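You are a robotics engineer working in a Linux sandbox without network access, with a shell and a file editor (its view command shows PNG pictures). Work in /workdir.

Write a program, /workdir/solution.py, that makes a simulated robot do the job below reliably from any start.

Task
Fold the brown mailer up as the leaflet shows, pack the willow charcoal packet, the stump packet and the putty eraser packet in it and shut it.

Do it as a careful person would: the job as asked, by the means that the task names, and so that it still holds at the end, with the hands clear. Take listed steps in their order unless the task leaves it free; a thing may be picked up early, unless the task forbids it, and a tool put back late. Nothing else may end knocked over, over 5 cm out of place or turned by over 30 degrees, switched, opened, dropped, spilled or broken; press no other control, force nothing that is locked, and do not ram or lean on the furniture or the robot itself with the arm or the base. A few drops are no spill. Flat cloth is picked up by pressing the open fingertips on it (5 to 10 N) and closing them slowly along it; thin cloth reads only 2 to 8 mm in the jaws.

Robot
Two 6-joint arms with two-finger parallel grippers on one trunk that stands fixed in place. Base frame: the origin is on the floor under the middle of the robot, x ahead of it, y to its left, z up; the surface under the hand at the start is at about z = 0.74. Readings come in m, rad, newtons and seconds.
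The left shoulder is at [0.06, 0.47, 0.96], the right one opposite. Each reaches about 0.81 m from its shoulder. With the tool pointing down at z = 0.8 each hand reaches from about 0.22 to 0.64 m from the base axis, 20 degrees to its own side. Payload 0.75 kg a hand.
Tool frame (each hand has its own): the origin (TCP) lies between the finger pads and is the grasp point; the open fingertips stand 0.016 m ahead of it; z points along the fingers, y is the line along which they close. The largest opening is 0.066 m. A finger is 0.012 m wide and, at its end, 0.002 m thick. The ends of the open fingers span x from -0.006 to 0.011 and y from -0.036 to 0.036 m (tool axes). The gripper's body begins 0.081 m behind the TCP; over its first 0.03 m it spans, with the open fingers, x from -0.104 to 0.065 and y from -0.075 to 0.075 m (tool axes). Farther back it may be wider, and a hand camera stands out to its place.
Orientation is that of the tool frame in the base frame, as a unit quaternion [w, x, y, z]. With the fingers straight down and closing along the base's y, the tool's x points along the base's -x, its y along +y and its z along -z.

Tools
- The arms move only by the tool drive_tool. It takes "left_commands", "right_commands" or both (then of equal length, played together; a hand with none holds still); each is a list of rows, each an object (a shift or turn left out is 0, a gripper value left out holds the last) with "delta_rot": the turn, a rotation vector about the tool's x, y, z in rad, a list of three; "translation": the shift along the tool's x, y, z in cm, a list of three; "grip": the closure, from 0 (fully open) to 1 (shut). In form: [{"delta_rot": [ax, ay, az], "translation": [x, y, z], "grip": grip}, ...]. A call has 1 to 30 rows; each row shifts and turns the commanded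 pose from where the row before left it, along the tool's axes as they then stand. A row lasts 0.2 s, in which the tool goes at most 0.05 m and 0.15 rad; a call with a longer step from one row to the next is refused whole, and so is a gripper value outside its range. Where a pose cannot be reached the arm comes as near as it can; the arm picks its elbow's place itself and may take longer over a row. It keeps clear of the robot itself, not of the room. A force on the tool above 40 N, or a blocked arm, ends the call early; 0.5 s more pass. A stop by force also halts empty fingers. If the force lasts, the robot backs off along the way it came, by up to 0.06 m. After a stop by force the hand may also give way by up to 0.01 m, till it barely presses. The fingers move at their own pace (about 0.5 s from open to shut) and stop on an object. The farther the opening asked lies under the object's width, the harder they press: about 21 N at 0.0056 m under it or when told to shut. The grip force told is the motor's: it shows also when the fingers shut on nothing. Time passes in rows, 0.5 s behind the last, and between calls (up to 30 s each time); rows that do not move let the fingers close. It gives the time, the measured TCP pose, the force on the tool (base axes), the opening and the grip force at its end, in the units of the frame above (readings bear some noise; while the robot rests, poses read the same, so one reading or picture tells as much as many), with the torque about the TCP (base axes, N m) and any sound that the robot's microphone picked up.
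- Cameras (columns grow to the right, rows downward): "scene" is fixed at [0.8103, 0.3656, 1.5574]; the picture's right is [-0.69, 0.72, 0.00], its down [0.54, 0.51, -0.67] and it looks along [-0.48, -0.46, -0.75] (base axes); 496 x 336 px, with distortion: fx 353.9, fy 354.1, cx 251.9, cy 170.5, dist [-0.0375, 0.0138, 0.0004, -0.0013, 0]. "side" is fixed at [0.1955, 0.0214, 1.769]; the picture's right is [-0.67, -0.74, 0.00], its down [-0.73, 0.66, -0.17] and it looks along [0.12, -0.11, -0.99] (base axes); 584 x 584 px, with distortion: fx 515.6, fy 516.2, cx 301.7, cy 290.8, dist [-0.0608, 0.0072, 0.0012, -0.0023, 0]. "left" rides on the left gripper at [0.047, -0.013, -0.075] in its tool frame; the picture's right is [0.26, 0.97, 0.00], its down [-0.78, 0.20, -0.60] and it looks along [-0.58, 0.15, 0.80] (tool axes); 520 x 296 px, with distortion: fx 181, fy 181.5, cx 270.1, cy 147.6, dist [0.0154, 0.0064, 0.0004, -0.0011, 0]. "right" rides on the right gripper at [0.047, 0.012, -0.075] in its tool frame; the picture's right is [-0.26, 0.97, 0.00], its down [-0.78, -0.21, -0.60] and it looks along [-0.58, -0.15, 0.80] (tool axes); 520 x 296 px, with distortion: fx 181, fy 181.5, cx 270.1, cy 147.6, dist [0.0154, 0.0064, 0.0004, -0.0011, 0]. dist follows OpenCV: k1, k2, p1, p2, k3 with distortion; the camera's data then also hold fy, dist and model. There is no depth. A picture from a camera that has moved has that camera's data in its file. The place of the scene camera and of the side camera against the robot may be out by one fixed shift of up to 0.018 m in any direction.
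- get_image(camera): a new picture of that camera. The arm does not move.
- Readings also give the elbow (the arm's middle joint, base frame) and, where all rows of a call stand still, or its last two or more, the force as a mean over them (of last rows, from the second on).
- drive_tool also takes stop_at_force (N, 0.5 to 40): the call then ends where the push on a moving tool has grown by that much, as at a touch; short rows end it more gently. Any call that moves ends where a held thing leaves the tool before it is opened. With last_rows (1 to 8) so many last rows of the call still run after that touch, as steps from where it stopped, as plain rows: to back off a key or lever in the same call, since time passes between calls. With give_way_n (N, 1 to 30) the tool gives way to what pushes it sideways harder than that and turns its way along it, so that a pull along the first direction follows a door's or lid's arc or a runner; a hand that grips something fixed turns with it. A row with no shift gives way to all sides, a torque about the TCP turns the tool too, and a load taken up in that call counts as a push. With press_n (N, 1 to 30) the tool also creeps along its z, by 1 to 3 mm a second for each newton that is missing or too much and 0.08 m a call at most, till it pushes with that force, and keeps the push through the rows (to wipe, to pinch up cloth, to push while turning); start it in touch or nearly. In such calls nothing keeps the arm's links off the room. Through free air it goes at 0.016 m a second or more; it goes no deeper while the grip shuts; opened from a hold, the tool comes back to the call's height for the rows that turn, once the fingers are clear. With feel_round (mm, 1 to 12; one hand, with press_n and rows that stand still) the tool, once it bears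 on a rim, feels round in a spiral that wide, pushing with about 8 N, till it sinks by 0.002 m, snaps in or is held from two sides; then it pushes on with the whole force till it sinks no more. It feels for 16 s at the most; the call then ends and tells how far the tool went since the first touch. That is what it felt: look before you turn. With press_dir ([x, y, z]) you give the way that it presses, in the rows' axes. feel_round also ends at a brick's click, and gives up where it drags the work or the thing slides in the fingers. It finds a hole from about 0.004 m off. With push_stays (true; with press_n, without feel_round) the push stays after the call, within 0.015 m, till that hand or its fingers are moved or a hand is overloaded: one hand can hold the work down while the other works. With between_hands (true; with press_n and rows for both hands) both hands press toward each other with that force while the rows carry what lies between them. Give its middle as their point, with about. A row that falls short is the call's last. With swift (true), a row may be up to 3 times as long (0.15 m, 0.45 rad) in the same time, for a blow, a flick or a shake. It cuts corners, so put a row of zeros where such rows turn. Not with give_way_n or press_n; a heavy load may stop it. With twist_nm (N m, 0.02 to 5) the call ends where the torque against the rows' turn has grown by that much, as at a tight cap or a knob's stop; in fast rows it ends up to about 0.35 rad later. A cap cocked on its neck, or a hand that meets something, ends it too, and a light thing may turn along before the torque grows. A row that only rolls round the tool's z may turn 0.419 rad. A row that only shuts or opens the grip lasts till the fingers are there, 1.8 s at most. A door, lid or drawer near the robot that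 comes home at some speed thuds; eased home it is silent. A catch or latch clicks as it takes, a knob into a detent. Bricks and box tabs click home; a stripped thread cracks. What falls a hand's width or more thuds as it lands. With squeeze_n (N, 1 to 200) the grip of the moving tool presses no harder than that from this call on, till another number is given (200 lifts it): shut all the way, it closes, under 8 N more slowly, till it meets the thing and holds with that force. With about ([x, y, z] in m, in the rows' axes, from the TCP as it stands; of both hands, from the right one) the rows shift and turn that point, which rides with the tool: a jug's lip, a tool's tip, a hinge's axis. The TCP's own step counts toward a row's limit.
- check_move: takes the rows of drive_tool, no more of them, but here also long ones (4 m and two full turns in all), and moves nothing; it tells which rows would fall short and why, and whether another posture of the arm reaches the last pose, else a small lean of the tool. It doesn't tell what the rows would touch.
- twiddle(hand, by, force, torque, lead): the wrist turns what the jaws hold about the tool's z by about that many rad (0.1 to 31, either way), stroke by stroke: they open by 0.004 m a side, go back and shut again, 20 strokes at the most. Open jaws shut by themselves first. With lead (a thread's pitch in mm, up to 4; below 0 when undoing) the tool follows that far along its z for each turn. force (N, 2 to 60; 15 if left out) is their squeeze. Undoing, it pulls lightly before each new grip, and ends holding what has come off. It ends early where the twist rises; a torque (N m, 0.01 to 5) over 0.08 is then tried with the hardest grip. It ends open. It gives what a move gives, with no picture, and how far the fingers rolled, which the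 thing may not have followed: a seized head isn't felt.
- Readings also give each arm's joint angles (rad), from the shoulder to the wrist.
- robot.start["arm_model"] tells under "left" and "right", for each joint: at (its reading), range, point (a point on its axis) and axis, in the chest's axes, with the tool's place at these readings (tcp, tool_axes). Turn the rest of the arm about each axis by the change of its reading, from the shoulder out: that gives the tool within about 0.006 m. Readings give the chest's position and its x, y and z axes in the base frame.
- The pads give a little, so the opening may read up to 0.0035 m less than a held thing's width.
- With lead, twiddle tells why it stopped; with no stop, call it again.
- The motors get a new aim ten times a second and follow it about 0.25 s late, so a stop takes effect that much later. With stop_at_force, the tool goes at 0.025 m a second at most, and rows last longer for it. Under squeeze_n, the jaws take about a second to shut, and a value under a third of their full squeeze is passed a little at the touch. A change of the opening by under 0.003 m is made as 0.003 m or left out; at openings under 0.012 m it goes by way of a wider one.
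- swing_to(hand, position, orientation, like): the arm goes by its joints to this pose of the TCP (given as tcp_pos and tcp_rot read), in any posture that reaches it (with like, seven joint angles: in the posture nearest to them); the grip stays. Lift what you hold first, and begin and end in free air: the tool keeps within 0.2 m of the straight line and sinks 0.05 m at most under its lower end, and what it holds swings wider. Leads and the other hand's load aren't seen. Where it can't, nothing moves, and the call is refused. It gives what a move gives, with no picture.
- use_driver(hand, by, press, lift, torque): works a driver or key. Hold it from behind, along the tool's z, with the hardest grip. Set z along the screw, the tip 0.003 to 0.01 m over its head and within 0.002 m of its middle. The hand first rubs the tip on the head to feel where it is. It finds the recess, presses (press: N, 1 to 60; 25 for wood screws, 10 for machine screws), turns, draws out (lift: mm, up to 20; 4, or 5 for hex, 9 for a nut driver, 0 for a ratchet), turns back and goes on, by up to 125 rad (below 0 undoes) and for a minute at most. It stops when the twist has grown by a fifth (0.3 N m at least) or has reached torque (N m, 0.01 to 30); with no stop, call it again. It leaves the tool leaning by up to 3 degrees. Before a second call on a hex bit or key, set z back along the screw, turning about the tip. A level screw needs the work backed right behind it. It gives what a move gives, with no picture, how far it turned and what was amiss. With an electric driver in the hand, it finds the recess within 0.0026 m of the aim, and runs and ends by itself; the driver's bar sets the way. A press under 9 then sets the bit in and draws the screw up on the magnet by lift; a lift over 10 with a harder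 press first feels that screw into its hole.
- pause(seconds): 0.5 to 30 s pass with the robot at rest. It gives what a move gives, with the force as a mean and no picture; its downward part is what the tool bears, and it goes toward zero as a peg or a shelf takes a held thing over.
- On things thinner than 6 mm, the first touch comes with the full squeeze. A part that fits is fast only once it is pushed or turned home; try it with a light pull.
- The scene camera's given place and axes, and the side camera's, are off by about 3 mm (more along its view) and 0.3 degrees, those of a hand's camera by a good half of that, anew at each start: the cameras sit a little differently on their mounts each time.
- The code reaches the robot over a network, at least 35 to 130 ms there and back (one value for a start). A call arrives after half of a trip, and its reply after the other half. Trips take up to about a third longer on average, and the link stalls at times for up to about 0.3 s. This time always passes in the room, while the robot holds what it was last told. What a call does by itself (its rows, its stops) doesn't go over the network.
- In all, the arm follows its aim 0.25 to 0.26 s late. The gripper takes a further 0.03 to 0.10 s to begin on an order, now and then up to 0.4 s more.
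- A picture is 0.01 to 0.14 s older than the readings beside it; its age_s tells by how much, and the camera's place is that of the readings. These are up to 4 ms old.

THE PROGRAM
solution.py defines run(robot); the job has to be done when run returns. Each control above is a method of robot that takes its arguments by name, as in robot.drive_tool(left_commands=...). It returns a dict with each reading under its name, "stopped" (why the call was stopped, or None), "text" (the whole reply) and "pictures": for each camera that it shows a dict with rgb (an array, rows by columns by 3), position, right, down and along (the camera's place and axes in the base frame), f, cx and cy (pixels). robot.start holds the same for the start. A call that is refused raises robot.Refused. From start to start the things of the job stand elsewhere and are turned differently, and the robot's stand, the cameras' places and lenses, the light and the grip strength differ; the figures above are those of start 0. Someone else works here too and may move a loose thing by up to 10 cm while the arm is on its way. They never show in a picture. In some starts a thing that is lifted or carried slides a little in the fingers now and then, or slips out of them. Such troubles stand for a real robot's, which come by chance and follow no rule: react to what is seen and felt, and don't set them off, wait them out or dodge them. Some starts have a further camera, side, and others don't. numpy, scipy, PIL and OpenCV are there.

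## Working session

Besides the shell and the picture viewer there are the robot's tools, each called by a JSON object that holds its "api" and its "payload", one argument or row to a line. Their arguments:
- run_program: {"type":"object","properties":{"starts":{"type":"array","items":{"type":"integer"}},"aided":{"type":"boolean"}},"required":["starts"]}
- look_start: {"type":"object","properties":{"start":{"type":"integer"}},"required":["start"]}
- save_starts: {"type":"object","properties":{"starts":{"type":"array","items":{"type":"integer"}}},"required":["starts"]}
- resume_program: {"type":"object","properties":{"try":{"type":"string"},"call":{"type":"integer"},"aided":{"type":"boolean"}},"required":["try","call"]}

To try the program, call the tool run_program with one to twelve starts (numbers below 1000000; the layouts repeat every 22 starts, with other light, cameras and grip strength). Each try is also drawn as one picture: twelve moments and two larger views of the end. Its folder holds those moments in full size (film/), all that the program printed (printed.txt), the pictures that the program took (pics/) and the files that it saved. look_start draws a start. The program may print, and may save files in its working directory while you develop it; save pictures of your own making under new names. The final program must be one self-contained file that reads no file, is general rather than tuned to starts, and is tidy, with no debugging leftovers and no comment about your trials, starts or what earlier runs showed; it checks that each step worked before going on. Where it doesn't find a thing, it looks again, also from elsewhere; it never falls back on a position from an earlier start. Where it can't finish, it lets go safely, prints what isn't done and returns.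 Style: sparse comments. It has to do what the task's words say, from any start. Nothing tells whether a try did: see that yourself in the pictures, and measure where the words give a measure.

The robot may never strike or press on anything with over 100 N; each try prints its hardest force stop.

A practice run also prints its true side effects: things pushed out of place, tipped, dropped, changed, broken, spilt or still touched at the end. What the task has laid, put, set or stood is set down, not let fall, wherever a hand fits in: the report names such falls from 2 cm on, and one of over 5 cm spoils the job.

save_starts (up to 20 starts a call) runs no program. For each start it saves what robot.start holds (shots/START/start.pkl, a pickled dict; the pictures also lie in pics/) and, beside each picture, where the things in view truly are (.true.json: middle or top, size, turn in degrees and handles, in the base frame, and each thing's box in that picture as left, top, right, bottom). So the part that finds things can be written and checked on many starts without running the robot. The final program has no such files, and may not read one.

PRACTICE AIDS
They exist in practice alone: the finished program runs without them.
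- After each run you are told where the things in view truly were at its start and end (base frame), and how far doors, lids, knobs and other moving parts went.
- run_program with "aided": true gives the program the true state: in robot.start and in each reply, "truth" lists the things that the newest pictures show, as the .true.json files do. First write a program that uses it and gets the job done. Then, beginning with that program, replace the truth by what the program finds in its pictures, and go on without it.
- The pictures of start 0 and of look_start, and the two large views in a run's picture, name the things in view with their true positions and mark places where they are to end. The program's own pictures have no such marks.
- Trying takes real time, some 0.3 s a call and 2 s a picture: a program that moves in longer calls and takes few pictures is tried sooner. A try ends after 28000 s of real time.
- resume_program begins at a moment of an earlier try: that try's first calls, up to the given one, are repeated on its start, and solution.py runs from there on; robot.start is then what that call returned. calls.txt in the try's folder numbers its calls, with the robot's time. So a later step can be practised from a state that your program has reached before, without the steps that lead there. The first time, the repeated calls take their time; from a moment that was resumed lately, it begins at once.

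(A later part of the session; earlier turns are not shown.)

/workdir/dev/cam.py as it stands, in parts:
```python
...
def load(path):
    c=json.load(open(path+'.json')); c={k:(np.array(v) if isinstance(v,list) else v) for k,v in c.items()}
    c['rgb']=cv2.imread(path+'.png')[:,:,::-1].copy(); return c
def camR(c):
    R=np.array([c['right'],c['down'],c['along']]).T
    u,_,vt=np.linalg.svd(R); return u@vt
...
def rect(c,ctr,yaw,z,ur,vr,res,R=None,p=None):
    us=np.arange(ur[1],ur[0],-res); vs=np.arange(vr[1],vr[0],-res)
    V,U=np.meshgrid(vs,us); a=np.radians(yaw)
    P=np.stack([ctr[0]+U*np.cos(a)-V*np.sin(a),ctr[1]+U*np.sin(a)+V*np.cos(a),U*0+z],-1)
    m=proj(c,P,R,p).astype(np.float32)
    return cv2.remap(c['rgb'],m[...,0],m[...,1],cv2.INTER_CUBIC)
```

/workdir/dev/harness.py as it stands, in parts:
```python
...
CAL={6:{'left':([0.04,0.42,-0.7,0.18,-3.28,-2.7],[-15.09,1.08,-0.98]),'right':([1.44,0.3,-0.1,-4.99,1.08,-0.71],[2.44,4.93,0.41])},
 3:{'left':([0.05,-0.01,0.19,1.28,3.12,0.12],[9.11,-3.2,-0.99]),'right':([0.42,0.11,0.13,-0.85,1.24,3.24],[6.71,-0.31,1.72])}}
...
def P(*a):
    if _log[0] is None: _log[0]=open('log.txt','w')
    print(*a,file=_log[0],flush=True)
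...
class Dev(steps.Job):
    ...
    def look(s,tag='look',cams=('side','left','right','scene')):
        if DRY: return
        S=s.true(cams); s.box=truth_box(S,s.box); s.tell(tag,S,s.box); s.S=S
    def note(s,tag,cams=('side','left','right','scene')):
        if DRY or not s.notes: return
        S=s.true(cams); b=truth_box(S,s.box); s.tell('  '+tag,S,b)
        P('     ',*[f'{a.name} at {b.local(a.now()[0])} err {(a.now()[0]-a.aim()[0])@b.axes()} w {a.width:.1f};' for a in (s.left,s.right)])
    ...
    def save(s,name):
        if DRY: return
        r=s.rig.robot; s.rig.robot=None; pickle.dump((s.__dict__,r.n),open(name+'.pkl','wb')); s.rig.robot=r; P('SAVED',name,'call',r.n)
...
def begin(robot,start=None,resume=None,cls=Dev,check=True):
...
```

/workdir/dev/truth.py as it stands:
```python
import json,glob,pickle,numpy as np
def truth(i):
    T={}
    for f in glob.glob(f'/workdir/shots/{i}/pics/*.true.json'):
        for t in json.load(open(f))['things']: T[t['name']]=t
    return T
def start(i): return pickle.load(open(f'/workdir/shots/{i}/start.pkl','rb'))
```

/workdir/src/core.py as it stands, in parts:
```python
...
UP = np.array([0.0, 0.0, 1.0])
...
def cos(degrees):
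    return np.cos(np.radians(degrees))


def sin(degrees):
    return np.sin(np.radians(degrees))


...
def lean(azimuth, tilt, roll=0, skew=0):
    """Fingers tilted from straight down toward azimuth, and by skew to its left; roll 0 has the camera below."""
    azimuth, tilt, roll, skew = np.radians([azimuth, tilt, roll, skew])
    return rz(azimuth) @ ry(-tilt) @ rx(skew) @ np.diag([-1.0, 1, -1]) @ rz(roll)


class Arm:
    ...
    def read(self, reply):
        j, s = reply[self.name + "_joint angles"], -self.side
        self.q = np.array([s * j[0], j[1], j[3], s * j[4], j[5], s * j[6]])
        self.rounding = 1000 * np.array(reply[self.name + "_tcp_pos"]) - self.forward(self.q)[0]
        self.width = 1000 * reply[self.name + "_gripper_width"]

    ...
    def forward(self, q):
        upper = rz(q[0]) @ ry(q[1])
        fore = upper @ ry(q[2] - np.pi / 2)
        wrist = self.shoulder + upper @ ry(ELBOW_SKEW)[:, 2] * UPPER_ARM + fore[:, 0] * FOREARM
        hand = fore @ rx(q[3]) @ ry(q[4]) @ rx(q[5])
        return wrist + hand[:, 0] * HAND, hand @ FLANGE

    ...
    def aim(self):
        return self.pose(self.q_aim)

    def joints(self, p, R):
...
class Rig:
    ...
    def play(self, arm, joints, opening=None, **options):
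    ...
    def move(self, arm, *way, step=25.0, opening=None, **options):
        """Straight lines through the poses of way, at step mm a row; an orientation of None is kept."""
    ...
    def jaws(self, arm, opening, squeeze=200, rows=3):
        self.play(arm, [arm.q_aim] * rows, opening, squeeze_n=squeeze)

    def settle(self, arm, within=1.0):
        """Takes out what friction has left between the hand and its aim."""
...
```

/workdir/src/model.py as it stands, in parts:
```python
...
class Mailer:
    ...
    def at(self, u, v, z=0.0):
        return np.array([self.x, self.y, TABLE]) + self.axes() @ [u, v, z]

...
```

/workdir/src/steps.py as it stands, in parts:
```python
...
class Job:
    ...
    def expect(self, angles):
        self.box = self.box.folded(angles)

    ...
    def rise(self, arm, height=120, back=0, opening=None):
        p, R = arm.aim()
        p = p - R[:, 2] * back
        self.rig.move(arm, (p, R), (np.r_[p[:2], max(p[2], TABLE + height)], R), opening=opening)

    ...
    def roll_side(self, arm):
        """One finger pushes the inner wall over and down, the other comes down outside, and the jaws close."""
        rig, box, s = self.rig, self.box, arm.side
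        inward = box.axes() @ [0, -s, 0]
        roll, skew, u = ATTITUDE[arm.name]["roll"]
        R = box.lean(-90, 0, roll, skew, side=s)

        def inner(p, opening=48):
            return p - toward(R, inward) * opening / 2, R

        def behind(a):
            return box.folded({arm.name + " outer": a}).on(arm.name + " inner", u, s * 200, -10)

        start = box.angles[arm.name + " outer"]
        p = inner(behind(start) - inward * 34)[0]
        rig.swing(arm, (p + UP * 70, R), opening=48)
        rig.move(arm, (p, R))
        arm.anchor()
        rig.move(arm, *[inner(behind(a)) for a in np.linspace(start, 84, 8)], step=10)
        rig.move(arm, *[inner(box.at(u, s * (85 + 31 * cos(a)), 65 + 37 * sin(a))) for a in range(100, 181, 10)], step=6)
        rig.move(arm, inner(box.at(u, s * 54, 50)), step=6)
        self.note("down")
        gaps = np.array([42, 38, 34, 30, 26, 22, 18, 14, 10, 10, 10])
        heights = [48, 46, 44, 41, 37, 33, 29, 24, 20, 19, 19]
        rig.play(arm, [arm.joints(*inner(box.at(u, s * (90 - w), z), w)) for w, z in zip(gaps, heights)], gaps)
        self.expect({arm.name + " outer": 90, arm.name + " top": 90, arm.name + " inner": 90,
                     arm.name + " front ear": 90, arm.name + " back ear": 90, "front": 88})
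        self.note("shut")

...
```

{"api": "resume_program", "payload": {
  "try": "045_start6",
  "call": 177,
  "aided": true
}}

```text
start 6: the program crashed; ended at 420 s after 127 calls; force stops 1, the hardest at 43 N; side effects: mailer back is still touched; mailer left side is still touched; mailer left inner is still touched; picture: runs/053_start6/film.png
truly, at the start (base frame, m): brown mailer middle [0.311, 0.045, 0.741], turned -90.0 degrees; willow charcoal packet middle [0.506, -0.397, 0.766], turned -151.0 degrees; brown mailer inside top [0.315, 0.045, 0.743], turned -90.0 degrees; stump packet middle [0.464, -0.323, 0.766], turned -151.0 degrees; putty eraser packet middle [0.422, -0.249, 0.766], turned -151.0 degrees; brown mailer front wall middle [0.229, 0.045, 0.741], turned to 0.0 degrees (shut 90.0, open 0.0); brown mailer right front ear middle [0.23, -0.063, 0.741], turned to -0.0 degrees (shut 90.0, open 0.0); brown mailer right outer wall middle [0.311, -0.075, 0.741], turned to -0.0 degrees (shut 90.0, open 0.0); brown mailer right wall top middle [0.311, -0.11, 0.741], turned to -0.0 degrees (shut 90.0, open 0.0); brown mailer back wall middle [0.395, 0.044, 0.741], turned to -0.0 degrees (shut 90.0, open 0.0); brown mailer right back ear middle [0.393, -0.063, 0.741], turned to 0.0 degrees (shut 90.0, open 0.0); brown mailer right inner wall middle [0.311, -0.144, 0.741], turned to -0.0 degrees (shut 90.0, open 0.0); brown mailer left front ear middle [0.23, 0.152, 0.741], turned to -0.0 degrees (shut 90.0, open 0.0); brown mailer left outer wall middle [0.311, 0.165, 0.741], turned to -0.0 degrees (shut 90.0, open 0.0); brown mailer left back ear middle [0.393, 0.152, 0.741], turned to 0.0 degrees (shut 90.0,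 open 0.0); brown mailer lid middle [0.476, 0.044, 0.741], turned to -0.0 degrees (shut 90.0, open 0.0)
truly, at the end (base frame, m): brown mailer middle [0.398, 0.146, 0.741], turned -91.0 degrees; willow charcoal packet middle [0.506, -0.397, 0.766], turned -151.0 degrees; brown mailer inside top [0.402, 0.146, 0.743], turned -91.0 degrees; stump packet middle [0.464, -0.323, 0.766], turned -151.0 degrees; putty eraser packet middle [0.422, -0.249, 0.766], turned -151.0 degrees; brown mailer left front ear middle [0.369, 0.232, 0.773], turned to 89.4 degrees (shut 90.0, open 0.0); brown mailer right back ear middle [0.448, 0.037, 0.772], turned to -3.8 degrees (shut 90.0, open 0.0); brown mailer left wall top middle [0.4, 0.231, 0.804], turned to 98.4 degrees (shut 90.0, open 0.0); brown mailer left inner wall middle [0.4, 0.217, 0.775], turned to 61.9 degrees (shut 90.0, open 0.0); brown mailer left outer wall middle [0.4, 0.234, 0.773], turned to 89.7 degrees (shut 90.0, open 0.0); brown mailer left back ear middle [0.429, 0.23, 0.772], turned to 89.5 degrees (shut 90.0, open 0.0); brown mailer right lid wing middle [0.448, 0.044, 0.854], turned to 0.6 degrees (shut 90.0, open 0.0); brown mailer right outer wall middle [0.395, 0.026, 0.742], turned to 0.2 degrees (shut 90.0, open 0.0); brown mailer front wall middle [0.345, 0.147, 0.773], turned to 87.2 degrees (shut 90.0, open 0.0); brown mailer back wall middle [0.449, 0.144, 0.773], turned to 89.6 degrees (shut 90.0, open 0.0); brown mailer right wall top middle [0.394, -0.009, 0.742], turned to -0.1 degrees (shut 90.0, open 0.0)
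truly, parts that move: brown mailer front wall turns from 90 (shut) to 0 (open) degrees: 0 at the start, 0 to 92.7 on the way, 87.2 at the end; brown mailer right front ear turns from 90 (shut) to 0 (open) degrees: -0 at the start, -10 to -0 on the way, -9.9 at the end; brown mailer right outer wall turns from 90 (shut) to 0 (open) degrees: -0 at the start, -0 to 0.6 on the way, 0.2 at the end; brown mailer right wall top turns from 90 (shut) to 0 (open) degrees: -0 at the start, -0.1 to -0 on the way, -0.1 at the end; brown mailer back wall turns from 90 (shut) to 0 (open) degrees: -0 at the start, -0 to 89.6 on the way, 89.6 at the end; brown mailer right back ear turns from 90 (shut) to 0 (open) degrees: 0 at the start, -4.1 to 0 on the way, -3.8 at the end; brown mailer right inner wall turns from 90 (shut) to 0 (open) degrees: -0 at the start, -0.3 to -0 on the way, -0.3 at the end; brown mailer left front ear turns from 90 (shut) to 0 (open) degrees: -0 at the start, -0 to 149.3 on the way, 89.4 at the end
Traceback (most recent call last):
  File "solution.py", line 14, in run
    J.roll_side(L); J.save('i')
    ~~~~~~~~~~~^^^
  File "/workdir/src/steps.py", line 215, in roll_side
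    rig.play(arm, [arm.joints(*inner(box.at(u, s * (90 - w), z), w)) for w, z in zip(gaps, heights)], gaps)
    ~~~~~~~~^^^^^^^^^^^^^^^^^^^^^^^^^^^^^^^^^^^^^^^^^^^^^^^^^^^^^^^^^^^^^^^^^^^^^^^^^^^^^^^^^^^^^^^^^^^^^^^
  File "/workdir/src/core.py", line 168, in play
    raise Trouble(f"the {arm.name} arm was held up: {reply['stopped']}")
core.Trouble: the left arm was held up: stopped in row 11 (left hand): the force on the tool passed its limit at 43 N (the readings are from after the stop); the commanded pose is now the measured one
```

```bash
cd /workdir; cat $(ls -d runs/*_start* | tail -1)/log.txt | grep -v "^   *left at" | cut -c1-160
```

```text
look #191 t234 (383 174 -3.3) front=87 back=77 Lfe=3 Lbe=3? Rfe=-10 Rbe=-4 z 0.741 tilt 0
  ear #206 t340 (389 158 -0.8) front=75 back=76 Lfe=148 Lbe=3 Rfe=-10 Rbe=-4 z 0.746 tilt 5
look #214 t345 (389 158 -1.0) front=75 back=76 Lfe=89 Lbe=3? Rfe=-10 Rbe=-4 z 0.746 tilt 5
look #224 t350 (388 147 -0.7) front=88 back=76? Lfe=89? Lbe=3? Rfe=-10 Rbe=-4 z 0.741 tilt 0
SAVED f call 224
  ear #242 t365 (390 146 -0.4) front=87 back=77 Lfe=89 Lbe=149 Rfe=-10? Rbe=-4 z 0.741 tilt 0
look #250 t370 (390 147 -0.4) front=87 back=77 Lfe=89? Lbe=73? Rfe=-10 Rbe=-4 z 0.742 tilt 0
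SAVED g call 250
    before #260 (390 147 -0.9) front=87? back=72 Lfe=89? Lbe=73? Rfe=-10 Rbe=-4 tips [-26.  240.3   8.1] [-25.6 207.2  37.9] w 44.5 err [0.8 1.5 1.3] F [3.0, 0.
    hooked #266 (391 146 -0.7) front=87? back=76 Lfe=89 Lbe=78 Louter=7 Ltop=3 Linner=3 Rfe=-10? Rbe=-4 tips [-26.2 204.1   9.8] [-26.  171.   39.5] w 44.5 err 
  side up #272 t391 (391 146 -0.5) front=87? back=76 Lfe=90 Lbe=73? Louter=90 Ltop=9 Linner=8 Rfe=-10? Rbe=-4 z 0.743 tilt 1
look #280 t396 (392 146 -0.6) front=87? back=76 Lfe=89? Lbe=73? Louter=42? Rfe=-10 Rbe=-4 z 0.742 tilt 1
look #288 t399 (393 148 -1.2) front=87? back=89 Lfe=89? Lbe=73? Louter=42? Rfe=-10 Rbe=-4 z 0.742 tilt 0
SAVED h call 288
  down #302 t417 (398 145 -1.2) front=87 back=90 Lfe=90 Lbe=90 Louter=90 Ltop=100 Linner=22 Rfe=-10? Rbe=-4 z 0.741 tilt 0
  call 304 ['stopped in row 11 (left hand): the force on the tool passed its limit at 43 N (the readings are from after the stop); the commanded pose is now the
```

```bash
cd /workdir
python3 - <<'E'
s=open('src/steps.py').read()
i=s.index('        rig.move(arm, inner(box.at(u, s * 54, 50)), step=6)'); j=s.index('        self.expect({arm.name + " outer": 90, arm.name + " top"')
s=s[:i]+'''        rig.move(arm, inner(box.at(u, s * 54, 48)), step=6)
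        rig.move(arm, inner(box.at(u, s * 54, 22), 40), step=6, opening=40)
        self.note("down")
        gaps = np.array([36, 32, 28, 24, 20, 16])
        rig.play(arm, [arm.joints(*inner(box.at(u, s * (91 - w), 22 + (40 - w) / 6), w)) for w in gaps], gaps, squeeze_n=10)
        self.note("16")
        rig.move(arm, inner(box.at(u, s * 80, 26), 10), step=1, opening=0)
'''+s[j:]
open('src/steps.py','w').write(s)
E
cat > solution.py <<'E'
import sys; sys.path.insert(0,'/workdir/dev')
from harness import *
def run(robot):
    J=begin(robot,resume='053_start6/h'); L,R=J.left,J.right
    J.roll_side(L); J.save('i')
    J.rig.jaws(L,0,squeeze=20); J.note('squeezed')
    J.rig.jaws(L,30); J.note('open'); J.rise(L,back=70); J.look(); J.save('j')
E
python3 dev/dry.py 6 | tail -3
```

```text
5 roll_side  | roll 10  | touches left inner,left front ear
6   |  | touches left front ear,left inner,left outer,left top
time 26
```

{"api": "resume_program", "payload": {
  "try": "053_start6",
  "call": 288,
  "aided": true
}}

```text
start 6: the program ran to its end; ended at 429 s after 46 calls; force stops 0; side effects: mailer back is still touched; picture: runs/054_start6/film.png
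truly, at the start (base frame, m): brown mailer middle [0.311, 0.045, 0.741], turned -90.0 degrees; willow charcoal packet middle [0.506, -0.397, 0.766], turned -151.0 degrees; brown mailer inside top [0.315, 0.045, 0.743], turned -90.0 degrees; stump packet middle [0.464, -0.323, 0.766], turned -151.0 degrees; putty eraser packet middle [0.422, -0.249, 0.766], turned -151.0 degrees; brown mailer front wall middle [0.229, 0.045, 0.741], turned to 0.0 degrees (shut 90.0, open 0.0); brown mailer right front ear middle [0.23, -0.063, 0.741], turned to -0.0 degrees (shut 90.0, open 0.0); brown mailer right outer wall middle [0.311, -0.075, 0.741], turned to -0.0 degrees (shut 90.0, open 0.0); brown mailer right wall top middle [0.311, -0.11, 0.741], turned to -0.0 degrees (shut 90.0, open 0.0); brown mailer back wall middle [0.395, 0.044, 0.741], turned to -0.0 degrees (shut 90.0, open 0.0); brown mailer right back ear middle [0.393, -0.063, 0.741], turned to 0.0 degrees (shut 90.0, open 0.0); brown mailer right inner wall middle [0.311, -0.144, 0.741], turned to -0.0 degrees (shut 90.0, open 0.0); brown mailer left front ear middle [0.23, 0.152, 0.741], turned to -0.0 degrees (shut 90.0, open 0.0); brown mailer left outer wall middle [0.311, 0.165, 0.741], turned to -0.0 degrees (shut 90.0, open 0.0); brown mailer left back ear middle [0.393, 0.152, 0.741], turned to 0.0 degrees (shut 90.0, open 0.0); brown mailer lid middle [0.476, 0.044, 0.741], turned to -0.0 degrees (shut 90.0, open 0.0)
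truly, at the end (base frame, m): brown mailer middle [0.392, 0.15, 0.742], turned -91.0 degrees; willow charcoal packet middle [0.506, -0.397, 0.766], turned -151.0 degrees; brown mailer inside top [0.396, 0.15, 0.744], turned -91.0 degrees; stump packet middle [0.464, -0.323, 0.766], turned -151.0 degrees; putty eraser packet middle [0.422, -0.249, 0.766], turned -151.0 degrees; brown mailer right back ear middle [0.444, 0.042, 0.771], turned to -3.8 degrees (shut 90.0, open 0.0); brown mailer right lid wing middle [0.443, 0.048, 0.854], turned to 0.6 degrees (shut 90.0, open 0.0); brown mailer left inner wall middle [0.393, 0.248, 0.813], turned to 44.4 degrees (shut 90.0, open 0.0); brown mailer right outer wall middle [0.39, 0.03, 0.742], turned to 0.6 degrees (shut 90.0, open 0.0); brown mailer back wall middle [0.444, 0.149, 0.774], turned to 89.0 degrees (shut 90.0, open 0.0); brown mailer left lid wing middle [0.446, 0.248, 0.856], turned to 0.7 degrees (shut 90.0, open 0.0); brown mailer left wall top middle [0.393, 0.276, 0.795], turned to 56.8 degrees (shut 90.0, open 0.0); brown mailer left front ear middle [0.362, 0.236, 0.774], turned to 88.7 degrees (shut 90.0, open 0.0); brown mailer right wall top middle [0.389, -0.005, 0.742], turned to -0.1 degrees (shut 90.0, open 0.0); brown mailer lid middle [0.445, 0.148, 0.855], turned to -0.2 degrees (shut 90.0, open 0.0); brown mailer right front ear middle [0.333, 0.043, 0.771], turned to -9.9 degrees (shut 90.0, open 0.0)
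truly, parts that move: brown mailer front wall turns from 90 (shut) to 0 (open) degrees: 0 at the start, 0 to 92.7 on the way, 87.1 at the end; brown mailer right front ear turns from 90 (shut) to 0 (open) degrees: -0 at the start, -10 to -0 on the way, -9.9 at the end; brown mailer right outer wall turns from 90 (shut) to 0 (open) degrees: -0 at the start, -0 to 0.6 on the way, 0.6 at the end; brown mailer right wall top turns from 90 (shut) to 0 (open) degrees: -0 at the start, -0.1 to -0 on the way, -0.1 at the end; brown mailer back wall turns from 90 (shut) to 0 (open) degrees: -0 at the start, -0 to 89.8 on the way, 89 at the end; brown mailer right back ear turns from 90 (shut) to 0 (open) degrees: 0 at the start, -4.1 to 0 on the way, -3.8 at the end; brown mailer right inner wall turns from 90 (shut) to 0 (open) degrees: -0 at the start, -0.3 to -0 on the way, -0.3 at the end; brown mailer left front ear turns from 90 (shut) to 0 (open) degrees: -0 at the start, -0 to 149.3 on the way, 88.7 at the end
```

```bash
cd /workdir; cat $(ls -d runs/*_start* | tail -1)/log.txt | cut -c1-160
```

```text
  down #304 t419 (397 147 -1.6) front=87 back=90 Lfe=90 Lbe=90 Louter=90 Ltop=99 Linner=48 Rfe=-10? Rbe=-4 z 0.741 tilt 0
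      left at [-22.   73.8  21. ] err [-3.  -0.4 -1. ] w 39.8; right at [ 50.2 -71.   45.7] err [ 6.  -1.5  3.2] w 2.0;
  16 #310 t421 (394 150 -1.8) front=87 back=90 Lfe=89 Lbe=89 Louter=89 Ltop=98 Linner=63 Rfe=-10? Rbe=-4 z 0.742 tilt 0
      left at [-21.6  79.4  24.4] err [-5.7 -1.3 -1.6] w 24.2; right at [ 50.3 -70.8  45.7] err [2.6 1.1 3.2] w 2.0;
  shut #316 t423 (393 150 -1.9) front=87 back=90 Lfe=89 Lbe=89 Louter=89 Ltop=97 Linner=64 Rfe=-10? Rbe=-4 z 0.742 tilt 1
      left at [-21.3  80.   24.5] err [-6.1 -2.  -1.5] w 22.6; right at [ 50.7 -71.   45.7] err [2.1 1.6 3.2] w 2.0;
SAVED i call 316
  squeezed #322 t425 (394 150 -2.0) front=87 back=90 Lfe=89 Lbe=89 Louter=89 Ltop=84 Linner=82 Rfe=-10? Rbe=-4 z 0.742 tilt 0
      left at [-21.9  81.9  24.7] err [-5.4 -0.2 -1.3] w 19.5; right at [ 50.2 -70.9  45.7] err [2.6 1.4 3.2] w 2.0;
  open #328 t427 (394 150 -1.8) front=87 back=89 Lfe=89 Lbe=89 Louter=89 Ltop=79 Linner=82 Rfe=-10? Rbe=-4 z 0.742 tilt 0
      left at [-20.6  83.4  25. ] err [-4.7  1.  -1. ] w 30.0; right at [ 50.6 -71.   45.7] err [2.9 1.3 3.2] w 2.0;
look #334 t429 (392 150 -1.0) front=88? back=89 Lfe=89 Lbe=90? Louter=90? Ltop=57 Linner=44 Rfe=-10 Rbe=-4 z 0.742 tilt 0
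SAVED j call 334
```

```bash
cd /workdir; cat > solution.py <<'E'
import sys; sys.path.insert(0,'/workdir/dev')
from harness import *
def run(robot):
    J=begin(robot,resume='054_start6/i',check=False); L,R=J.left,J.right; rig=J.rig
    def dz(z,**k):
        p,M=L.aim()
        try: rig.move(L,(p+UP*z,M),step=1,**k)
        except Trouble as e: P(e)
        J.note('dz %s'%z,cams=('left',))
    dz(3); dz(3); dz(3); J.save('i')
    rig.jaws(L,0,squeeze=5)
    dz(-3); dz(-3); dz(-3); dz(-3)
    J.rig.jaws(L,30); J.note('open'); J.rise(L,back=70); J.look(); J.save('j')
E
python3 dev/dry.py 6 | tail -1
```

```text
time 13
```

{"api": "resume_program", "payload": {
  "try": "054_start6",
  "call": 316,
  "aided": true
}}

```text
start 6: the program ran to its end; ended at 438 s after 25 calls; force stops 0; side effects: mailer back is still touched; picture: runs/055_start6/film.png
truly, at the start (base frame, m): brown mailer middle [0.311, 0.045, 0.741], turned -90.0 degrees; willow charcoal packet middle [0.506, -0.397, 0.766], turned -151.0 degrees; brown mailer inside top [0.315, 0.045, 0.743], turned -90.0 degrees; stump packet middle [0.464, -0.323, 0.766], turned -151.0 degrees; putty eraser packet middle [0.422, -0.249, 0.766], turned -151.0 degrees; brown mailer front wall middle [0.229, 0.045, 0.741], turned to 0.0 degrees (shut 90.0, open 0.0); brown mailer right front ear middle [0.23, -0.063, 0.741], turned to -0.0 degrees (shut 90.0, open 0.0); brown mailer right outer wall middle [0.311, -0.075, 0.741], turned to -0.0 degrees (shut 90.0, open 0.0); brown mailer right wall top middle [0.311, -0.11, 0.741], turned to -0.0 degrees (shut 90.0, open 0.0); brown mailer back wall middle [0.395, 0.044, 0.741], turned to -0.0 degrees (shut 90.0, open 0.0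); brown mailer right back ear middle [0.393, -0.063, 0.741], turned to 0.0 degrees (shut 90.0, open 0.0); brown mailer right inner wall middle [0.311, -0.144, 0.741], turned to -0.0 degrees (shut 90.0, open 0.0); brown mailer left front ear middle [0.23, 0.152, 0.741], turned to -0.0 degrees (shut 90.0, open 0.0); brown mailer left outer wall middle [0.311, 0.165, 0.741], turned to -0.0 degrees (shut 90.0, open 0.0); brown mailer left back ear middle [0.393, 0.152, 0.741], turned to 0.0 degrees (shut 90.0, open 0.0); brown mailer lid middle [0.476, 0.044, 0.741], turned to -0.0 degrees (shut 90.0, open 0.0)
truly, at the end (base frame, m): brown mailer middle [0.392, 0.15, 0.742], turned -91.0 degrees; willow charcoal packet middle [0.506, -0.397, 0.766], turned -151.0 degrees; brown mailer inside top [0.396, 0.15, 0.743], turned -91.0 degrees; stump packet middle [0.464, -0.323, 0.766], turned -151.0 degrees; putty eraser packet middle [0.422, -0.249, 0.766], turned -151.0 degrees; brown mailer right back ear middle [0.444, 0.042, 0.771], turned to -3.8 degrees (shut 90.0, open 0.0); brown mailer right lid wing middle [0.444, 0.049, 0.854], turned to 0.6 degrees (shut 90.0, open 0.0); brown mailer left inner wall middle [0.394, 0.248, 0.812], turned to 44.5 degrees (shut 90.0, open 0.0); brown mailer right outer wall middle [0.39, 0.03, 0.742], turned to 0.7 degrees (shut 90.0, open 0.0); brown mailer back wall middle [0.444, 0.149, 0.773], turned to 89.1 degrees (shut 90.0, open 0.0); brown mailer left lid wing middle [0.447, 0.249, 0.855], turned to 0.7 degrees (shut 90.0, open 0.0); brown mailer left wall top middle [0.394, 0.277, 0.794], turned to 56.8 degrees (shut 90.0, open 0.0); brown mailer left front ear middle [0.363, 0.236, 0.773], turned to 88.7 degrees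 (shut 90.0, open 0.0); brown mailer right wall top middle [0.39, -0.005, 0.742], turned to 0.0 degrees (shut 90.0, open 0.0); brown mailer lid middle [0.446, 0.149, 0.855], turned to -0.2 degrees (shut 90.0, open 0.0); brown mailer right front ear middle [0.333, 0.044, 0.771], turned to -9.9 degrees (shut 90.0, open 0.0)
truly, parts that move: brown mailer front wall turns from 90 (shut) to 0 (open) degrees: 0 at the start, 0 to 87.2 on the way, 87.1 at the end; brown mailer right front ear turns from 90 (shut) to 0 (open) degrees: -0 at the start, -9.9 to -0 on the way, -9.9 at the end; brown mailer right outer wall turns from 90 (shut) to 0 (open) degrees: -0 at the start, -0 to 2 on the way, 0.7 at the end; brown mailer right wall top turns from 90 (shut) to 0 (open) degrees: -0 at the start, -0.1 to -0 on the way, 0 at the end; brown mailer back wall turns from 90 (shut) to 0 (open) degrees: -0 at the start, -0 to 90.8 on the way, 89.1 at the end; brown mailer right back ear turns from 90 (shut) to 0 (open) degrees: 0 at the start, -4.1 to 0 on the way, -3.8 at the end; brown mailer right inner wall turns from 90 (shut) to 0 (open) degrees: -0 at the start, -0.3 to -0 on the way, -0.3 at the end; brown mailer left front ear turns from 90 (shut) to 0 (open) degrees: -0 at the start, -0 to 90 on the way, 88.7 at the end
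```

```bash
cd /workdir; cat $(ls -d runs/*_start* | tail -1)/log.txt | sed 's/right at.*//; s/Rfe.*z / z /' | cut -c1-160
```

```text
  dz 3 #318 t424 (392 151 -2.0) front=87 back=90 Lfe=89 Lbe=89 Louter=89 Ltop=96 Linner=66  z 0.743 tilt 1
      left at [-21.7  80.1  26.3] err [-7.  -0.8 -2.7] w 22.6; 
  dz 3 #320 t426 (392 152 -2.1) front=87 back=90 Lfe=89 Lbe=89 Louter=89 Ltop=94 Linner=69  z 0.745 tilt 2
      left at [-21.6  80.4  29.1] err [-7.4  0.  -2.9] w 21.8; 
  dz 3 #322 t428 (393 152 -2.1) front=87 back=91 Lfe=89 Lbe=89 Louter=89 Ltop=89 Linner=75  z 0.746 tilt 3
      left at [-21.8  81.3  31.9] err [-6.4  0.8 -3.1] w 20.3; 
SAVED i call 322
  dz -3 #325 t430 (395 151 -2.3) front=87 back=90 Lfe=89 Lbe=89 Louter=89 Ltop=88 Linner=77  z 0.745 tilt 2
      left at [-21.2  81.4  30.7] err [-3.1  0.2 -1.3] w 20.3; 
  dz -3 #327 t432 (396 151 -2.4) front=87 back=90 Lfe=89 Lbe=89 Louter=89 Ltop=88 Linner=77  z 0.744 tilt 1
      left at [-21.2  81.7  28.1] err [-2.6  0.6 -0.9] w 19.9; 
  dz -3 #329 t433 (395 151 -2.5) front=87 back=90 Lfe=89 Lbe=89 Louter=89 Ltop=88 Linner=78  z 0.742 tilt 0
      left at [-21.3  81.6  25.3] err [-2.8  0.4 -0.7] w 20.3; 
  dz -3 #331 t434 (395 151 -2.5) front=87 back=90 Lfe=89 Lbe=89 Louter=89 Ltop=88 Linner=78  z 0.741 tilt 0
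      left at [-21.   81.6  24.1] err [-2.5  0.1  1.1] w 20.3; 
  open #336 t436 (395 150 -2.2) front=87 back=90 Lfe=89 Lbe=89 Louter=89 Ltop=88 Linner=74  z 0.741 tilt 0
      left at [-21.   83.1  21.1] err [-3.5  1.1 -1.9] w 30.4; 
look #341 t438 (392 150 -0.9) front=88? back=89 Lfe=89 Lbe=90? Louter=51 Ltop=57 Linner=44  z 0.742 tilt 0
SAVED j call 341
```

```bash
cd /workdir
python3 - <<'E'
s=open('src/steps.py').read()
i=s.index('        rig.move(arm, *[inner(box.at(u, s * (85 + 31'); j=s.index('        self.expect({arm.name + " outer": 90, arm.name + " top"')
s=s[:i]+'''        rig.move(arm, *[inner(box.at(u, s * (85 + 39 * cos(a)), 65 + 37 * sin(a))) for a in range(100, 181, 10)], step=6)
        rig.move(arm, inner(box.at(u, s * 46, 20)), inner(box.at(u, s * 46, 9)), step=6)
        self.note("down", cams=("left",))
        gaps = np.array([44, 40, 36, 32, 28, 24, 20, 16])
        rig.play(arm, [arm.joints(*inner(box.at(u, s * (92 - w), 9), w)) for w in gaps], gaps, squeeze_n=15)
        self.note("16", cams=("left",))
        rig.move(arm, inner(box.at(u, s * 80, 9), 10), step=1, opening=0)
'''+s[j:]
s=s.replace('self.note("shut")','self.note("shut", cams=("left",))')
open('src/steps.py','w').write(s)
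E
cat > solution.py <<'E'
import sys; sys.path.insert(0,'/workdir/dev')
from harness import *
def run(robot):
    J=begin(robot,resume='053_start6/h'); L,R=J.left,J.right; rig=J.rig; c=('left',)
    J.roll_side(L); J.save('i')
    rig.jaws(L,0,squeeze=21); J.note('21',c)
    rig.jaws(L,0,squeeze=4); J.note('4',c)
    rig.jaws(L,13); J.note('13',c)
    rig.jaws(L,30); J.note('open',c); J.rise(L,back=70); J.look(); J.save('j')
E
python3 dev/dry.py 6 | tail -3
```

```text
7   |  | touches left front ear,left inner,left outer,left top
8   |  | touches left inner
time 30
```

{"api": "resume_program", "payload": {
  "try": "053_start6",
  "call": 288,
  "aided": true
}}

```text
start 6: the program ran to its end; ended at 431 s after 35 calls; force stops 0; side effects: mailer back is still touched; picture: runs/056_start6/film.png
truly, at the start (base frame, m): brown mailer middle [0.311, 0.045, 0.741], turned -90.0 degrees; willow charcoal packet middle [0.506, -0.397, 0.766], turned -151.0 degrees; brown mailer inside top [0.315, 0.045, 0.743], turned -90.0 degrees; stump packet middle [0.464, -0.323, 0.766], turned -151.0 degrees; putty eraser packet middle [0.422, -0.249, 0.766], turned -151.0 degrees; brown mailer front wall middle [0.229, 0.045, 0.741], turned to 0.0 degrees (shut 90.0, open 0.0); brown mailer right front ear middle [0.23, -0.063, 0.741], turned to -0.0 degrees (shut 90.0, open 0.0); brown mailer right outer wall middle [0.311, -0.075, 0.741], turned to -0.0 degrees (shut 90.0, open 0.0); brown mailer right wall top middle [0.311, -0.11, 0.741], turned to -0.0 degrees (shut 90.0, open 0.0); brown mailer back wall middle [0.395, 0.044, 0.741], turned to -0.0 degrees (shut 90.0, open 0.0); brown mailer right back ear middle [0.393, -0.063, 0.741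], turned to 0.0 degrees (shut 90.0, open 0.0); brown mailer right inner wall middle [0.311, -0.144, 0.741], turned to -0.0 degrees (shut 90.0, open 0.0); brown mailer left front ear middle [0.23, 0.152, 0.741], turned to -0.0 degrees (shut 90.0, open 0.0); brown mailer left outer wall middle [0.311, 0.165, 0.741], turned to -0.0 degrees (shut 90.0, open 0.0); brown mailer left back ear middle [0.393, 0.152, 0.741], turned to 0.0 degrees (shut 90.0, open 0.0); brown mailer lid middle [0.476, 0.044, 0.741], turned to -0.0 degrees (shut 90.0, open 0.0)
truly, at the end (base frame, m): brown mailer middle [0.392, 0.149, 0.742], turned -91.0 degrees; willow charcoal packet middle [0.506, -0.397, 0.766], turned -151.0 degrees; brown mailer inside top [0.396, 0.149, 0.743], turned -91.0 degrees; stump packet middle [0.464, -0.323, 0.766], turned -151.0 degrees; putty eraser packet middle [0.422, -0.249, 0.766], turned -151.0 degrees; brown mailer right back ear middle [0.444, 0.041, 0.771], turned to -4.0 degrees (shut 90.0, open 0.0); brown mailer right lid wing middle [0.444, 0.048, 0.854], turned to 0.6 degrees (shut 90.0, open 0.0); brown mailer left wall top middle [0.394, 0.234, 0.806], turned to 69.6 degrees (shut 90.0, open 0.0); brown mailer right outer wall middle [0.39, 0.029, 0.742], turned to 0.5 degrees (shut 90.0, open 0.0); brown mailer back wall middle [0.444, 0.148, 0.774], turned to 89.2 degrees (shut 90.0, open 0.0); brown mailer left lid wing middle [0.447, 0.248, 0.855], turned to 0.7 degrees (shut 90.0, open 0.0); brown mailer left front ear middle [0.362, 0.235, 0.774], turned to 89.5 degrees (shut 90.0, open 0.0); brown mailer right wall top middle [0.39, -0.005, 0.742], turned to -0.1 degrees (shut 90.0, open 0.0); brown mailer left inner wall middle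 [0.394, 0.23, 0.777], turned to 108.9 degrees (shut 90.0, open 0.0); brown mailer lid middle [0.446, 0.148, 0.855], turned to -0.3 degrees (shut 90.0, open 0.0); brown mailer left outer wall middle [0.394, 0.238, 0.774], turned to 89.8 degrees (shut 90.0, open 0.0)
truly, parts that move: brown mailer front wall turns from 90 (shut) to 0 (open) degrees: 0 at the start, 0 to 87.2 on the way, 85 at the end; brown mailer right front ear turns from 90 (shut) to 0 (open) degrees: -0 at the start, -9.9 to -0 on the way, -9.9 at the end; brown mailer right outer wall turns from 90 (shut) to 0 (open) degrees: -0 at the start, -0 to 0.6 on the way, 0.5 at the end; brown mailer right wall top turns from 90 (shut) to 0 (open) degrees: -0 at the start, -0.1 to -0 on the way, -0.1 at the end; brown mailer back wall turns from 90 (shut) to 0 (open) degrees: -0 at the start, -0 to 89.5 on the way, 89.2 at the end; brown mailer right back ear turns from 90 (shut) to 0 (open) degrees: 0 at the start, -4.1 to 0 on the way, -4 at the end; brown mailer right inner wall turns from 90 (shut) to 0 (open) degrees: -0 at the start, -0.3 to -0 on the way, -0.3 at the end; brown mailer left front ear turns from 90 (shut) to 0 (open) degrees: -0 at the start, -0 to 90 on the way, 89.5 at the end
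```

```bash
cd /workdir; cat $(ls -d runs/*_start* | tail -1)/log.txt | sed 's/right at.*//; s/Rfe.*z / z /' | cut -c1-160
```

```text
  down #299 t419 (393 149 -1.3) front=85 back=89 Lfe=90 Lbe=90 Louter=90 Ltop=97 Linner=45  z 0.742 tilt 0
      left at [-16.5  68.7   8.6] err [-2.2  0.4 -0.4] w 48.8; 
  16 #302 t422 (392 150 -1.3) front=85 back=89 Lfe=89 Lbe=89 Louter=89 Ltop=80 Linner=89  z 0.742 tilt 0
      left at [-16.2  80.8   9.4] err [-3.  -0.6  0.4] w 21.1; 
  shut #305 t423 (392 150 -1.3) front=85 back=89 Lfe=90 Lbe=90 Louter=90 Ltop=70 Linner=108  z 0.742 tilt 0
      left at [-16.1  84.5   9.3] err [-2.5  1.8  0.3] w 13.3; 
SAVED i call 305
  21 #308 t424 (393 149 -1.0) front=85 back=89 Lfe=90 Lbe=90 Louter=90 Ltop=70 Linner=110  z 0.742 tilt 0
      left at [-15.9  87.3   9.3] err [-2.3  3.8  0.3] w 8.6; 
  4 #311 t425 (393 149 -1.0) front=85 back=89 Lfe=90 Lbe=90 Louter=90 Ltop=70 Linner=110  z 0.742 tilt 0
      left at [-16.   87.2   9.3] err [-2.4  3.7  0.3] w 9.0; 
  13 #314 t427 (393 149 -1.0) front=85 back=89 Lfe=90 Lbe=90 Louter=90 Ltop=70 Linner=109  z 0.742 tilt 0
      left at [-16.   87.2   9.6] err [-2.4  3.6  0.6] w 12.9; 
  open #317 t429 (393 149 -1.0) front=85 back=89 Lfe=90 Lbe=90 Louter=90 Ltop=70 Linner=109  z 0.742 tilt 0
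      left at [-16.   87.    9.8] err [-2.4  3.5  0.8] w 30.0; 
look #323 t430 (392 149 -1.0) front=88? back=89 Lfe=90 Lbe=90? Louter=90 Ltop=70 Linner=109  z 0.742 tilt 0
SAVED j call 323
```

```bash
cd /workdir; tail -32 runs/056_start6/calls.txt | cut -c1-200 | grep -v "check_move\|get_image"; ls runs/056_start6; grep -ril "click" runs/056_start6 | head; cat > solution.py <<'E'
import sys; sys.path.insert(0,'/workdir/dev')
from harness import *
def run(robot):
    J=begin(robot,resume='056_start6/j',check=False); L,R=J.left,J.right; rig=J.rig; c=('left',); b=J.box
    M=b.lean(-90,0,90,11)
    rig.move(L,(b.at(-12,85,100),M),opening=0); rig.move(L,(b.at(-12,85,74),M),step=8); rig.settle(L); J.note('above',c)
    L.pressing=True
    for z in (68,65,62,59,56,53):
        rig.move(L,(b.at(-12,85,z),M),step=1.5); J.note(str(z),c); P('      F',rig.robot.last['left_contact_force'],[k for k in rig.robot.last if not k.startswith(('left','right'))] if z==68 else '')
    L.pressing=False
    J.rise(L,130); J.look(); J.save('j')
E
python3 dev/dry.py 6 | tail -3
```

```text
292 406.9 s drive_tool
294 411.2 s drive_tool
296 416.3 s drive_tool
298 419.0 s drive_tool
301 421.6 s drive_tool
304 422.6 s drive_tool
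307 424.0 s drive_tool
310 425.4 s drive_tool
313 427.0 s drive_tool
316 428.6 s drive_tool
319 430.3 s drive_tool
calls.txt
film
film.png
i.pkl
j.pkl
log.txt
pics
printed.txt
solution.py
9   |  | touches left top,left inner
time 4Traceback (most recent call last):
  File "/workdir/dev/dry.py", line 89, in <module>
    try: runpy.run_path(a[0] if a else '/workdir/solution.py')['run'](F)
         ~~~~~~~~~~~~~~~~~~~~~~~~~~~~~~~~~~~~~~~~~~~~~~~~~~~~~~~~~~~~^^^
  File "/workdir/solution.py", line 9, in run
    rig.move(L,(b.at(-12,85,z),M),step=1.5); J.note(str(z),c); P('      F',rig.robot.last['left_contact_force'],[k for k in rig.robot.last if not k.startswith(('left','right'))] if z==68 else '')
                                                                           ~~~~~~~~~~~~~~^^^^^^^^^^^^^^^^^^^^^^
KeyError: 'left_contact_force'
```

{"api": "resume_program", "payload": {
  "try": "056_start6",
  "call": 323,
  "aided": true
}}

```text
start 6: the program ran to its end; ended at 445 s after 22 calls; force stops 0; side effects: mailer back is still touched; picture: runs/057_start6/film.png
truly, at the start (base frame, m): brown mailer middle [0.311, 0.045, 0.741], turned -90.0 degrees; willow charcoal packet middle [0.506, -0.397, 0.766], turned -151.0 degrees; brown mailer inside top [0.315, 0.045, 0.743], turned -90.0 degrees; stump packet middle [0.464, -0.323, 0.766], turned -151.0 degrees; putty eraser packet middle [0.422, -0.249, 0.766], turned -151.0 degrees; brown mailer front wall middle [0.229, 0.045, 0.741], turned to 0.0 degrees (shut 90.0, open 0.0); brown mailer right front ear middle [0.23, -0.063, 0.741], turned to -0.0 degrees (shut 90.0, open 0.0); brown mailer right outer wall middle [0.311, -0.075, 0.741], turned to -0.0 degrees (shut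 90.0, open 0.0); brown mailer right wall top middle [0.311, -0.11, 0.741], turned to -0.0 degrees (shut 90.0, open 0.0); brown mailer back wall middle [0.395, 0.044, 0.741], turned to -0.0 degrees (shut 90.0, open 0.0); brown mailer right back ear middle [0.393, -0.063, 0.741], turned to 0.0 degrees (shut 90.0, open 0.0); brown mailer right inner wall middle [0.311, -0.144, 0.741], turned to -0.0 degrees (shut 90.0, open 0.0); brown mailer left front ear middle [0.23, 0.152, 0.741], turned to -0.0 degrees (shut 90.0, open 0.0); brown mailer left outer wall middle [0.311, 0.165, 0.741], turned to -0.0 degrees (shut 90.0, open 0.0); brown mailer left back ear middle [0.393, 0.152, 0.741], turned to 0.0 degrees (shut 90.0, open 0.0); brown mailer lid middle [0.476, 0.044, 0.741], turned to -0.0 degrees (shut 90.0, open 0.0)
truly, at the end (base frame, m): brown mailer middle [0.394, 0.148, 0.741], turned -91.0 degrees; willow charcoal packet middle [0.506, -0.397, 0.766], turned -151.0 degrees; brown mailer inside top [0.398, 0.148, 0.743], turned -91.0 degrees; stump packet middle [0.464, -0.323, 0.766], turned -151.0 degrees; putty eraser packet middle [0.422, -0.249, 0.766], turned -151.0 degrees; brown mailer right back ear middle [0.446, 0.039, 0.772], turned to -4.0 degrees (shut 90.0, open 0.0); brown mailer right lid wing middle [0.446, 0.047, 0.854], turned to 0.6 degrees (shut 90.0, open 0.0); brown mailer right outer wall middle [0.392, 0.028, 0.742], turned to 0.4 degrees (shut 90.0, open 0.0); brown mailer left lid wing middle [0.45, 0.247, 0.854], turned to 0.7 degrees (shut 90.0, open 0.0); brown mailer left wall top middle [0.396, 0.233, 0.806], turned to 70.0 degrees (shut 90.0, open 0.0); brown mailer back wall middle [0.447, 0.147, 0.773], turned to 89.0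 degrees (shut 90.0, open 0.0); brown mailer right wall top middle [0.391, -0.007, 0.742], turned to -0.1 degrees (shut 90.0, open 0.0); brown mailer lid middle [0.448, 0.147, 0.854], turned to -0.3 degrees (shut 90.0, open 0.0); brown mailer left inner wall middle [0.396, 0.229, 0.776], turned to 107.7 degrees (shut 90.0, open 0.0); brown mailer left front ear middle [0.365, 0.234, 0.773], turned to 89.5 degrees (shut 90.0, open 0.0); brown mailer right front ear middle [0.334, 0.042, 0.771], turned to -9.9 degrees (shut 90.0, open 0.0)
truly, parts that move: brown mailer front wall turns from 90 (shut) to 0 (open) degrees: 0 at the start, 0 to 87.2 on the way, 85 at the end; brown mailer right front ear turns from 90 (shut) to 0 (open) degrees: -0 at the start, -9.9 to -0 on the way, -9.9 at the end; brown mailer right outer wall turns from 90 (shut) to 0 (open) degrees: -0 at the start, -0 to 0.6 on the way, 0.4 at the end; brown mailer right wall top turns from 90 (shut) to 0 (open) degrees: -0 at the start, -0.1 to -0 on the way, -0.1 at the end; brown mailer back wall turns from 90 (shut) to 0 (open) degrees: -0 at the start, -0 to 89.5 on the way, 89 at the end; brown mailer right back ear turns from 90 (shut) to 0 (open) degrees: 0 at the start, -4.1 to 0 on the way, -4 at the end; brown mailer right inner wall turns from 90 (shut) to 0 (open) degrees: -0 at the start, -0.3 to -0 on the way, -0.3 at the end; brown mailer left front ear turns from 90 (shut) to 0 (open) degrees: -0 at the start, -0 to 90.5 on the way, 89.5 at the end
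```

```bash
cd /workdir; cat $(ls -d runs/*_start* | tail -1)/log.txt | sed 's/right at.*//; s/Rfe.*z / z /' | cut -c1-160
```

```text
  above #328 t436 (392 149 -1.0) front=88? back=89 Lfe=90 Lbe=90 Louter=90 Ltop=70 Linner=109  z 0.742 tilt 0
      left at [-12.   84.7  74.7] err [-0.4 -0.1  0.5] w 0.0; 
  68 #330 t437 (392 149 -1.0) front=88? back=89 Lfe=90 Lbe=90 Louter=90 Ltop=70 Linner=108  z 0.742 tilt 0
      left at [-11.8  86.2  69.2] err [0.2 1.4 1.2] w 0.0; 
      F [0.8, -0.9, 6.8] ['stopped', 'text', 't', 'chest position', 'chest axes', 'truth', 'pictures']
  65 #332 t438 (393 149 -1.0) front=88? back=89 Lfe=90 Lbe=90 Louter=90 Ltop=70 Linner=108  z 0.741 tilt 0
      left at [-11.7  86.   68.4] err [0.4 1.  3.4] w 0.0; 
      F [0.7, -0.6, 11.9] 
  62 #334 t440 (393 149 -1.0) front=88? back=89 Lfe=90 Lbe=90 Louter=90 Ltop=70 Linner=108  z 0.741 tilt 0
      left at [-11.4  85.5  68.2] err [0.7 0.4 6.2] w 0.0; 
      F [-2.6, 1.1, 20.0] 
  59 #336 t441 (393 149 -1.2) front=88? back=89 Lfe=90 Lbe=90 Louter=90 Ltop=70 Linner=108  z 0.741 tilt 0
      left at [-11.2  85.1  68.4] err [ 1.8 -0.1  9.4] w 0.0; 
      F [-5.4, 2.4, 25.8] 
  56 #338 t442 (394 148 -1.2) front=88? back=89 Lfe=90 Lbe=90 Louter=90 Ltop=70 Linner=108  z 0.741 tilt 0
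      left at [-10.8  85.2  68.5] err [ 2.7 -0.7 12.5] w 0.0; 
      F [-8.5, 6.5, 30.5] 
  53 #340 t443 (394 148 -1.1) front=88? back=89 Lfe=90 Lbe=90 Louter=90 Ltop=70 Linner=108  z 0.741 tilt 0
      left at [-10.1  84.5  68.6] err [ 4.  -1.6 15.6] w 0.0; 
      F [-8.6, 6.2, 36.5] 
look #345 t445 (395 148 -1.2) front=88? back=89 Lfe=90 Lbe=90? Louter=90? Ltop=70 Linner=108  z 0.741 tilt 0
SAVED j call 345
```

```bash
cd /workdir
cat dev/cam.py | head -40; cat runs/051_start6/pics/377_left.json | head -c 600; ls v | head -50
```

```text
import json,cv2,numpy as np
from scipy.spatial.transform import Rotation as Rot
def load(path):
    c=json.load(open(path+'.json')); c={k:(np.array(v) if isinstance(v,list) else v) for k,v in c.items()}
    c['rgb']=cv2.imread(path+'.png')[:,:,::-1].copy(); return c
def camR(c):
    R=np.array([c['right'],c['down'],c['along']]).T
    u,_,vt=np.linalg.svd(R); return u@vt
def proj(c,P,R=None,p=None):
    R=camR(c) if R is None else R; p=c['position'] if p is None else p
    X=(np.asarray(P)-p)@R; x=X[...,0]/X[...,2]; y=X[...,1]/X[...,2]
    k1,k2,p1,p2,k3=c['dist']; r2=x*x+y*y; s=1+k1*r2+k2*r2*r2+k3*r2**3
    return np.stack([c['f']*(x*s+2*p1*x*y+p2*(r2+2*x*x))+c['cx'],c['fy']*(y*s+p1*(r2+2*y*y)+2*p2*x*y)+c['cy']],-1)
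def ray(c,uv,R=None):
    R=camR(c) if R is None else R
    K=np.array([[c['f'],0,c['cx']],[0,c['fy'],c['cy']],[0,0,1]])
    n=cv2.undistortPoints(np.array(uv,float).reshape(-1,1,2),K,np.array(c['dist'],float)).reshape(-1,2)
    return np.c_[n,np.ones(len(n))]@R.T
def onplane(c,uv,z,R=None,p=None):
    d=ray(c,uv,R); p=c['position'] if p is None else p
    return p+d*((z-p[2])/d[:,2])[:,None]
def rect(c,ctr,yaw,z,ur,vr,res,R=None,p=None):
    us=np.arange(ur[1],ur[0],-res); vs=np.arange(vr[1],vr[0],-res)
    V,U=np.meshgrid(vs,us); a=np.radians(yaw)
    P=np.stack([ctr[0]+U*np.cos(a)-V*np.sin(a),ctr[1]+U*np.sin(a)+V*np.cos(a),U*0+z],-1)
    m=proj(c,P,R,p).astype(np.float32)
    return cv2.remap(c['rgb'],m[...,0],m[...,1],cv2.INTER_CUBIC)
{"position": [0.4116, 0.2485, 0.8576], "right": [0.1887, -0.982, -0.0118], "down": [-0.8661, -0.1721, 0.4693], "along": [-0.4628, -0.0783, -0.883], "f": 181.0, "cx": 270.1, "cy": 147.6, "fy": 181.5, "dist": [0.0154, 0.0064, 0.0004, -0.0011, 0], "model": "radial", "age_s": 0.113}a.png
b.png
c.png
```

```bash
cd /workdir; cat > /tmp/r.py <<'E'
import sys,pickle; sys.path[:0]=['/workdir/src','/workdir/dev']
from cam import *
from core import *
from harness import CAL
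c=load('runs/051_start6/pics/377_left')
J,n=pickle.load(open('runs/051_start6/i.pkl','rb')); a=J['left']
p0,R0=a.forward(a.q); p1,R1=a.forward(a.q+a.offsets); p1=p1+a.shift
R=R1@R0.T@camR(c); p=(p1+R1@R0.T@(1000*c['position']-p0))/1000
im=rect(c,(0.395,0.146),-1.9,0.7435,(-0.04,0.04),(-0.115,-0.055),0.0001,R,p)
g=im.astype(float).mean(2); 
j=np.unravel_index(cv2.GaussianBlur(g[200:700,100:500],(0,0),8).argmin(),(500,400)); i0=j[0]+200
prof=g[i0-40:i0+40].mean(0); v=-55-np.arange(600)*.1
print(np.c_[v,prof][170:420:5].round(1).tolist())
cv2.imwrite('v/a.png',im[:,:,::-1])
E
python3 /tmp/r.py
```

```text
[[-72.0, 74.3], [-72.5, 65.5], [-73.0, 56.6], [-73.5, 47.9], [-74.0, 39.0], [-74.5, 30.2], [-75.0, 21.1], [-75.5, 11.1], [-76.0, 2.5], [-76.5, 0.0], [-77.0, 0.0], [-77.5, 0.0], [-78.0, 0.0], [-78.5, 0.0], [-79.0, 0.0], [-79.5, 0.0], [-80.0, 0.0], [-80.5, 0.0], [-81.0, 0.0], [-81.5, 0.0], [-82.0, 0.0], [-82.5, 0.0], [-83.0, 0.0], [-83.5, 0.0], [-84.0, 0.0], [-84.5, 0.0], [-85.0, 0.0], [-85.5, 0.0], [-86.0, 0.0], [-86.5, 0.0], [-87.0, 0.0], [-87.5, 0.0], [-88.0, 0.0], [-88.5, 0.0], [-89.0, 0.0], [-89.5, 0.0], [-90.0, 0.0], [-90.5, 0.0], [-91.0, 0.0], [-91.5, 0.0], [-92.0, 0.0], [-92.5, 0.0], [-93.0, 0.0], [-93.5, 0.0], [-94.0, 0.0], [-94.5, 0.0], [-95.0, 0.0], [-95.5, 0.0], [-96.0, 0.0], [-96.5, 0.0]]
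```

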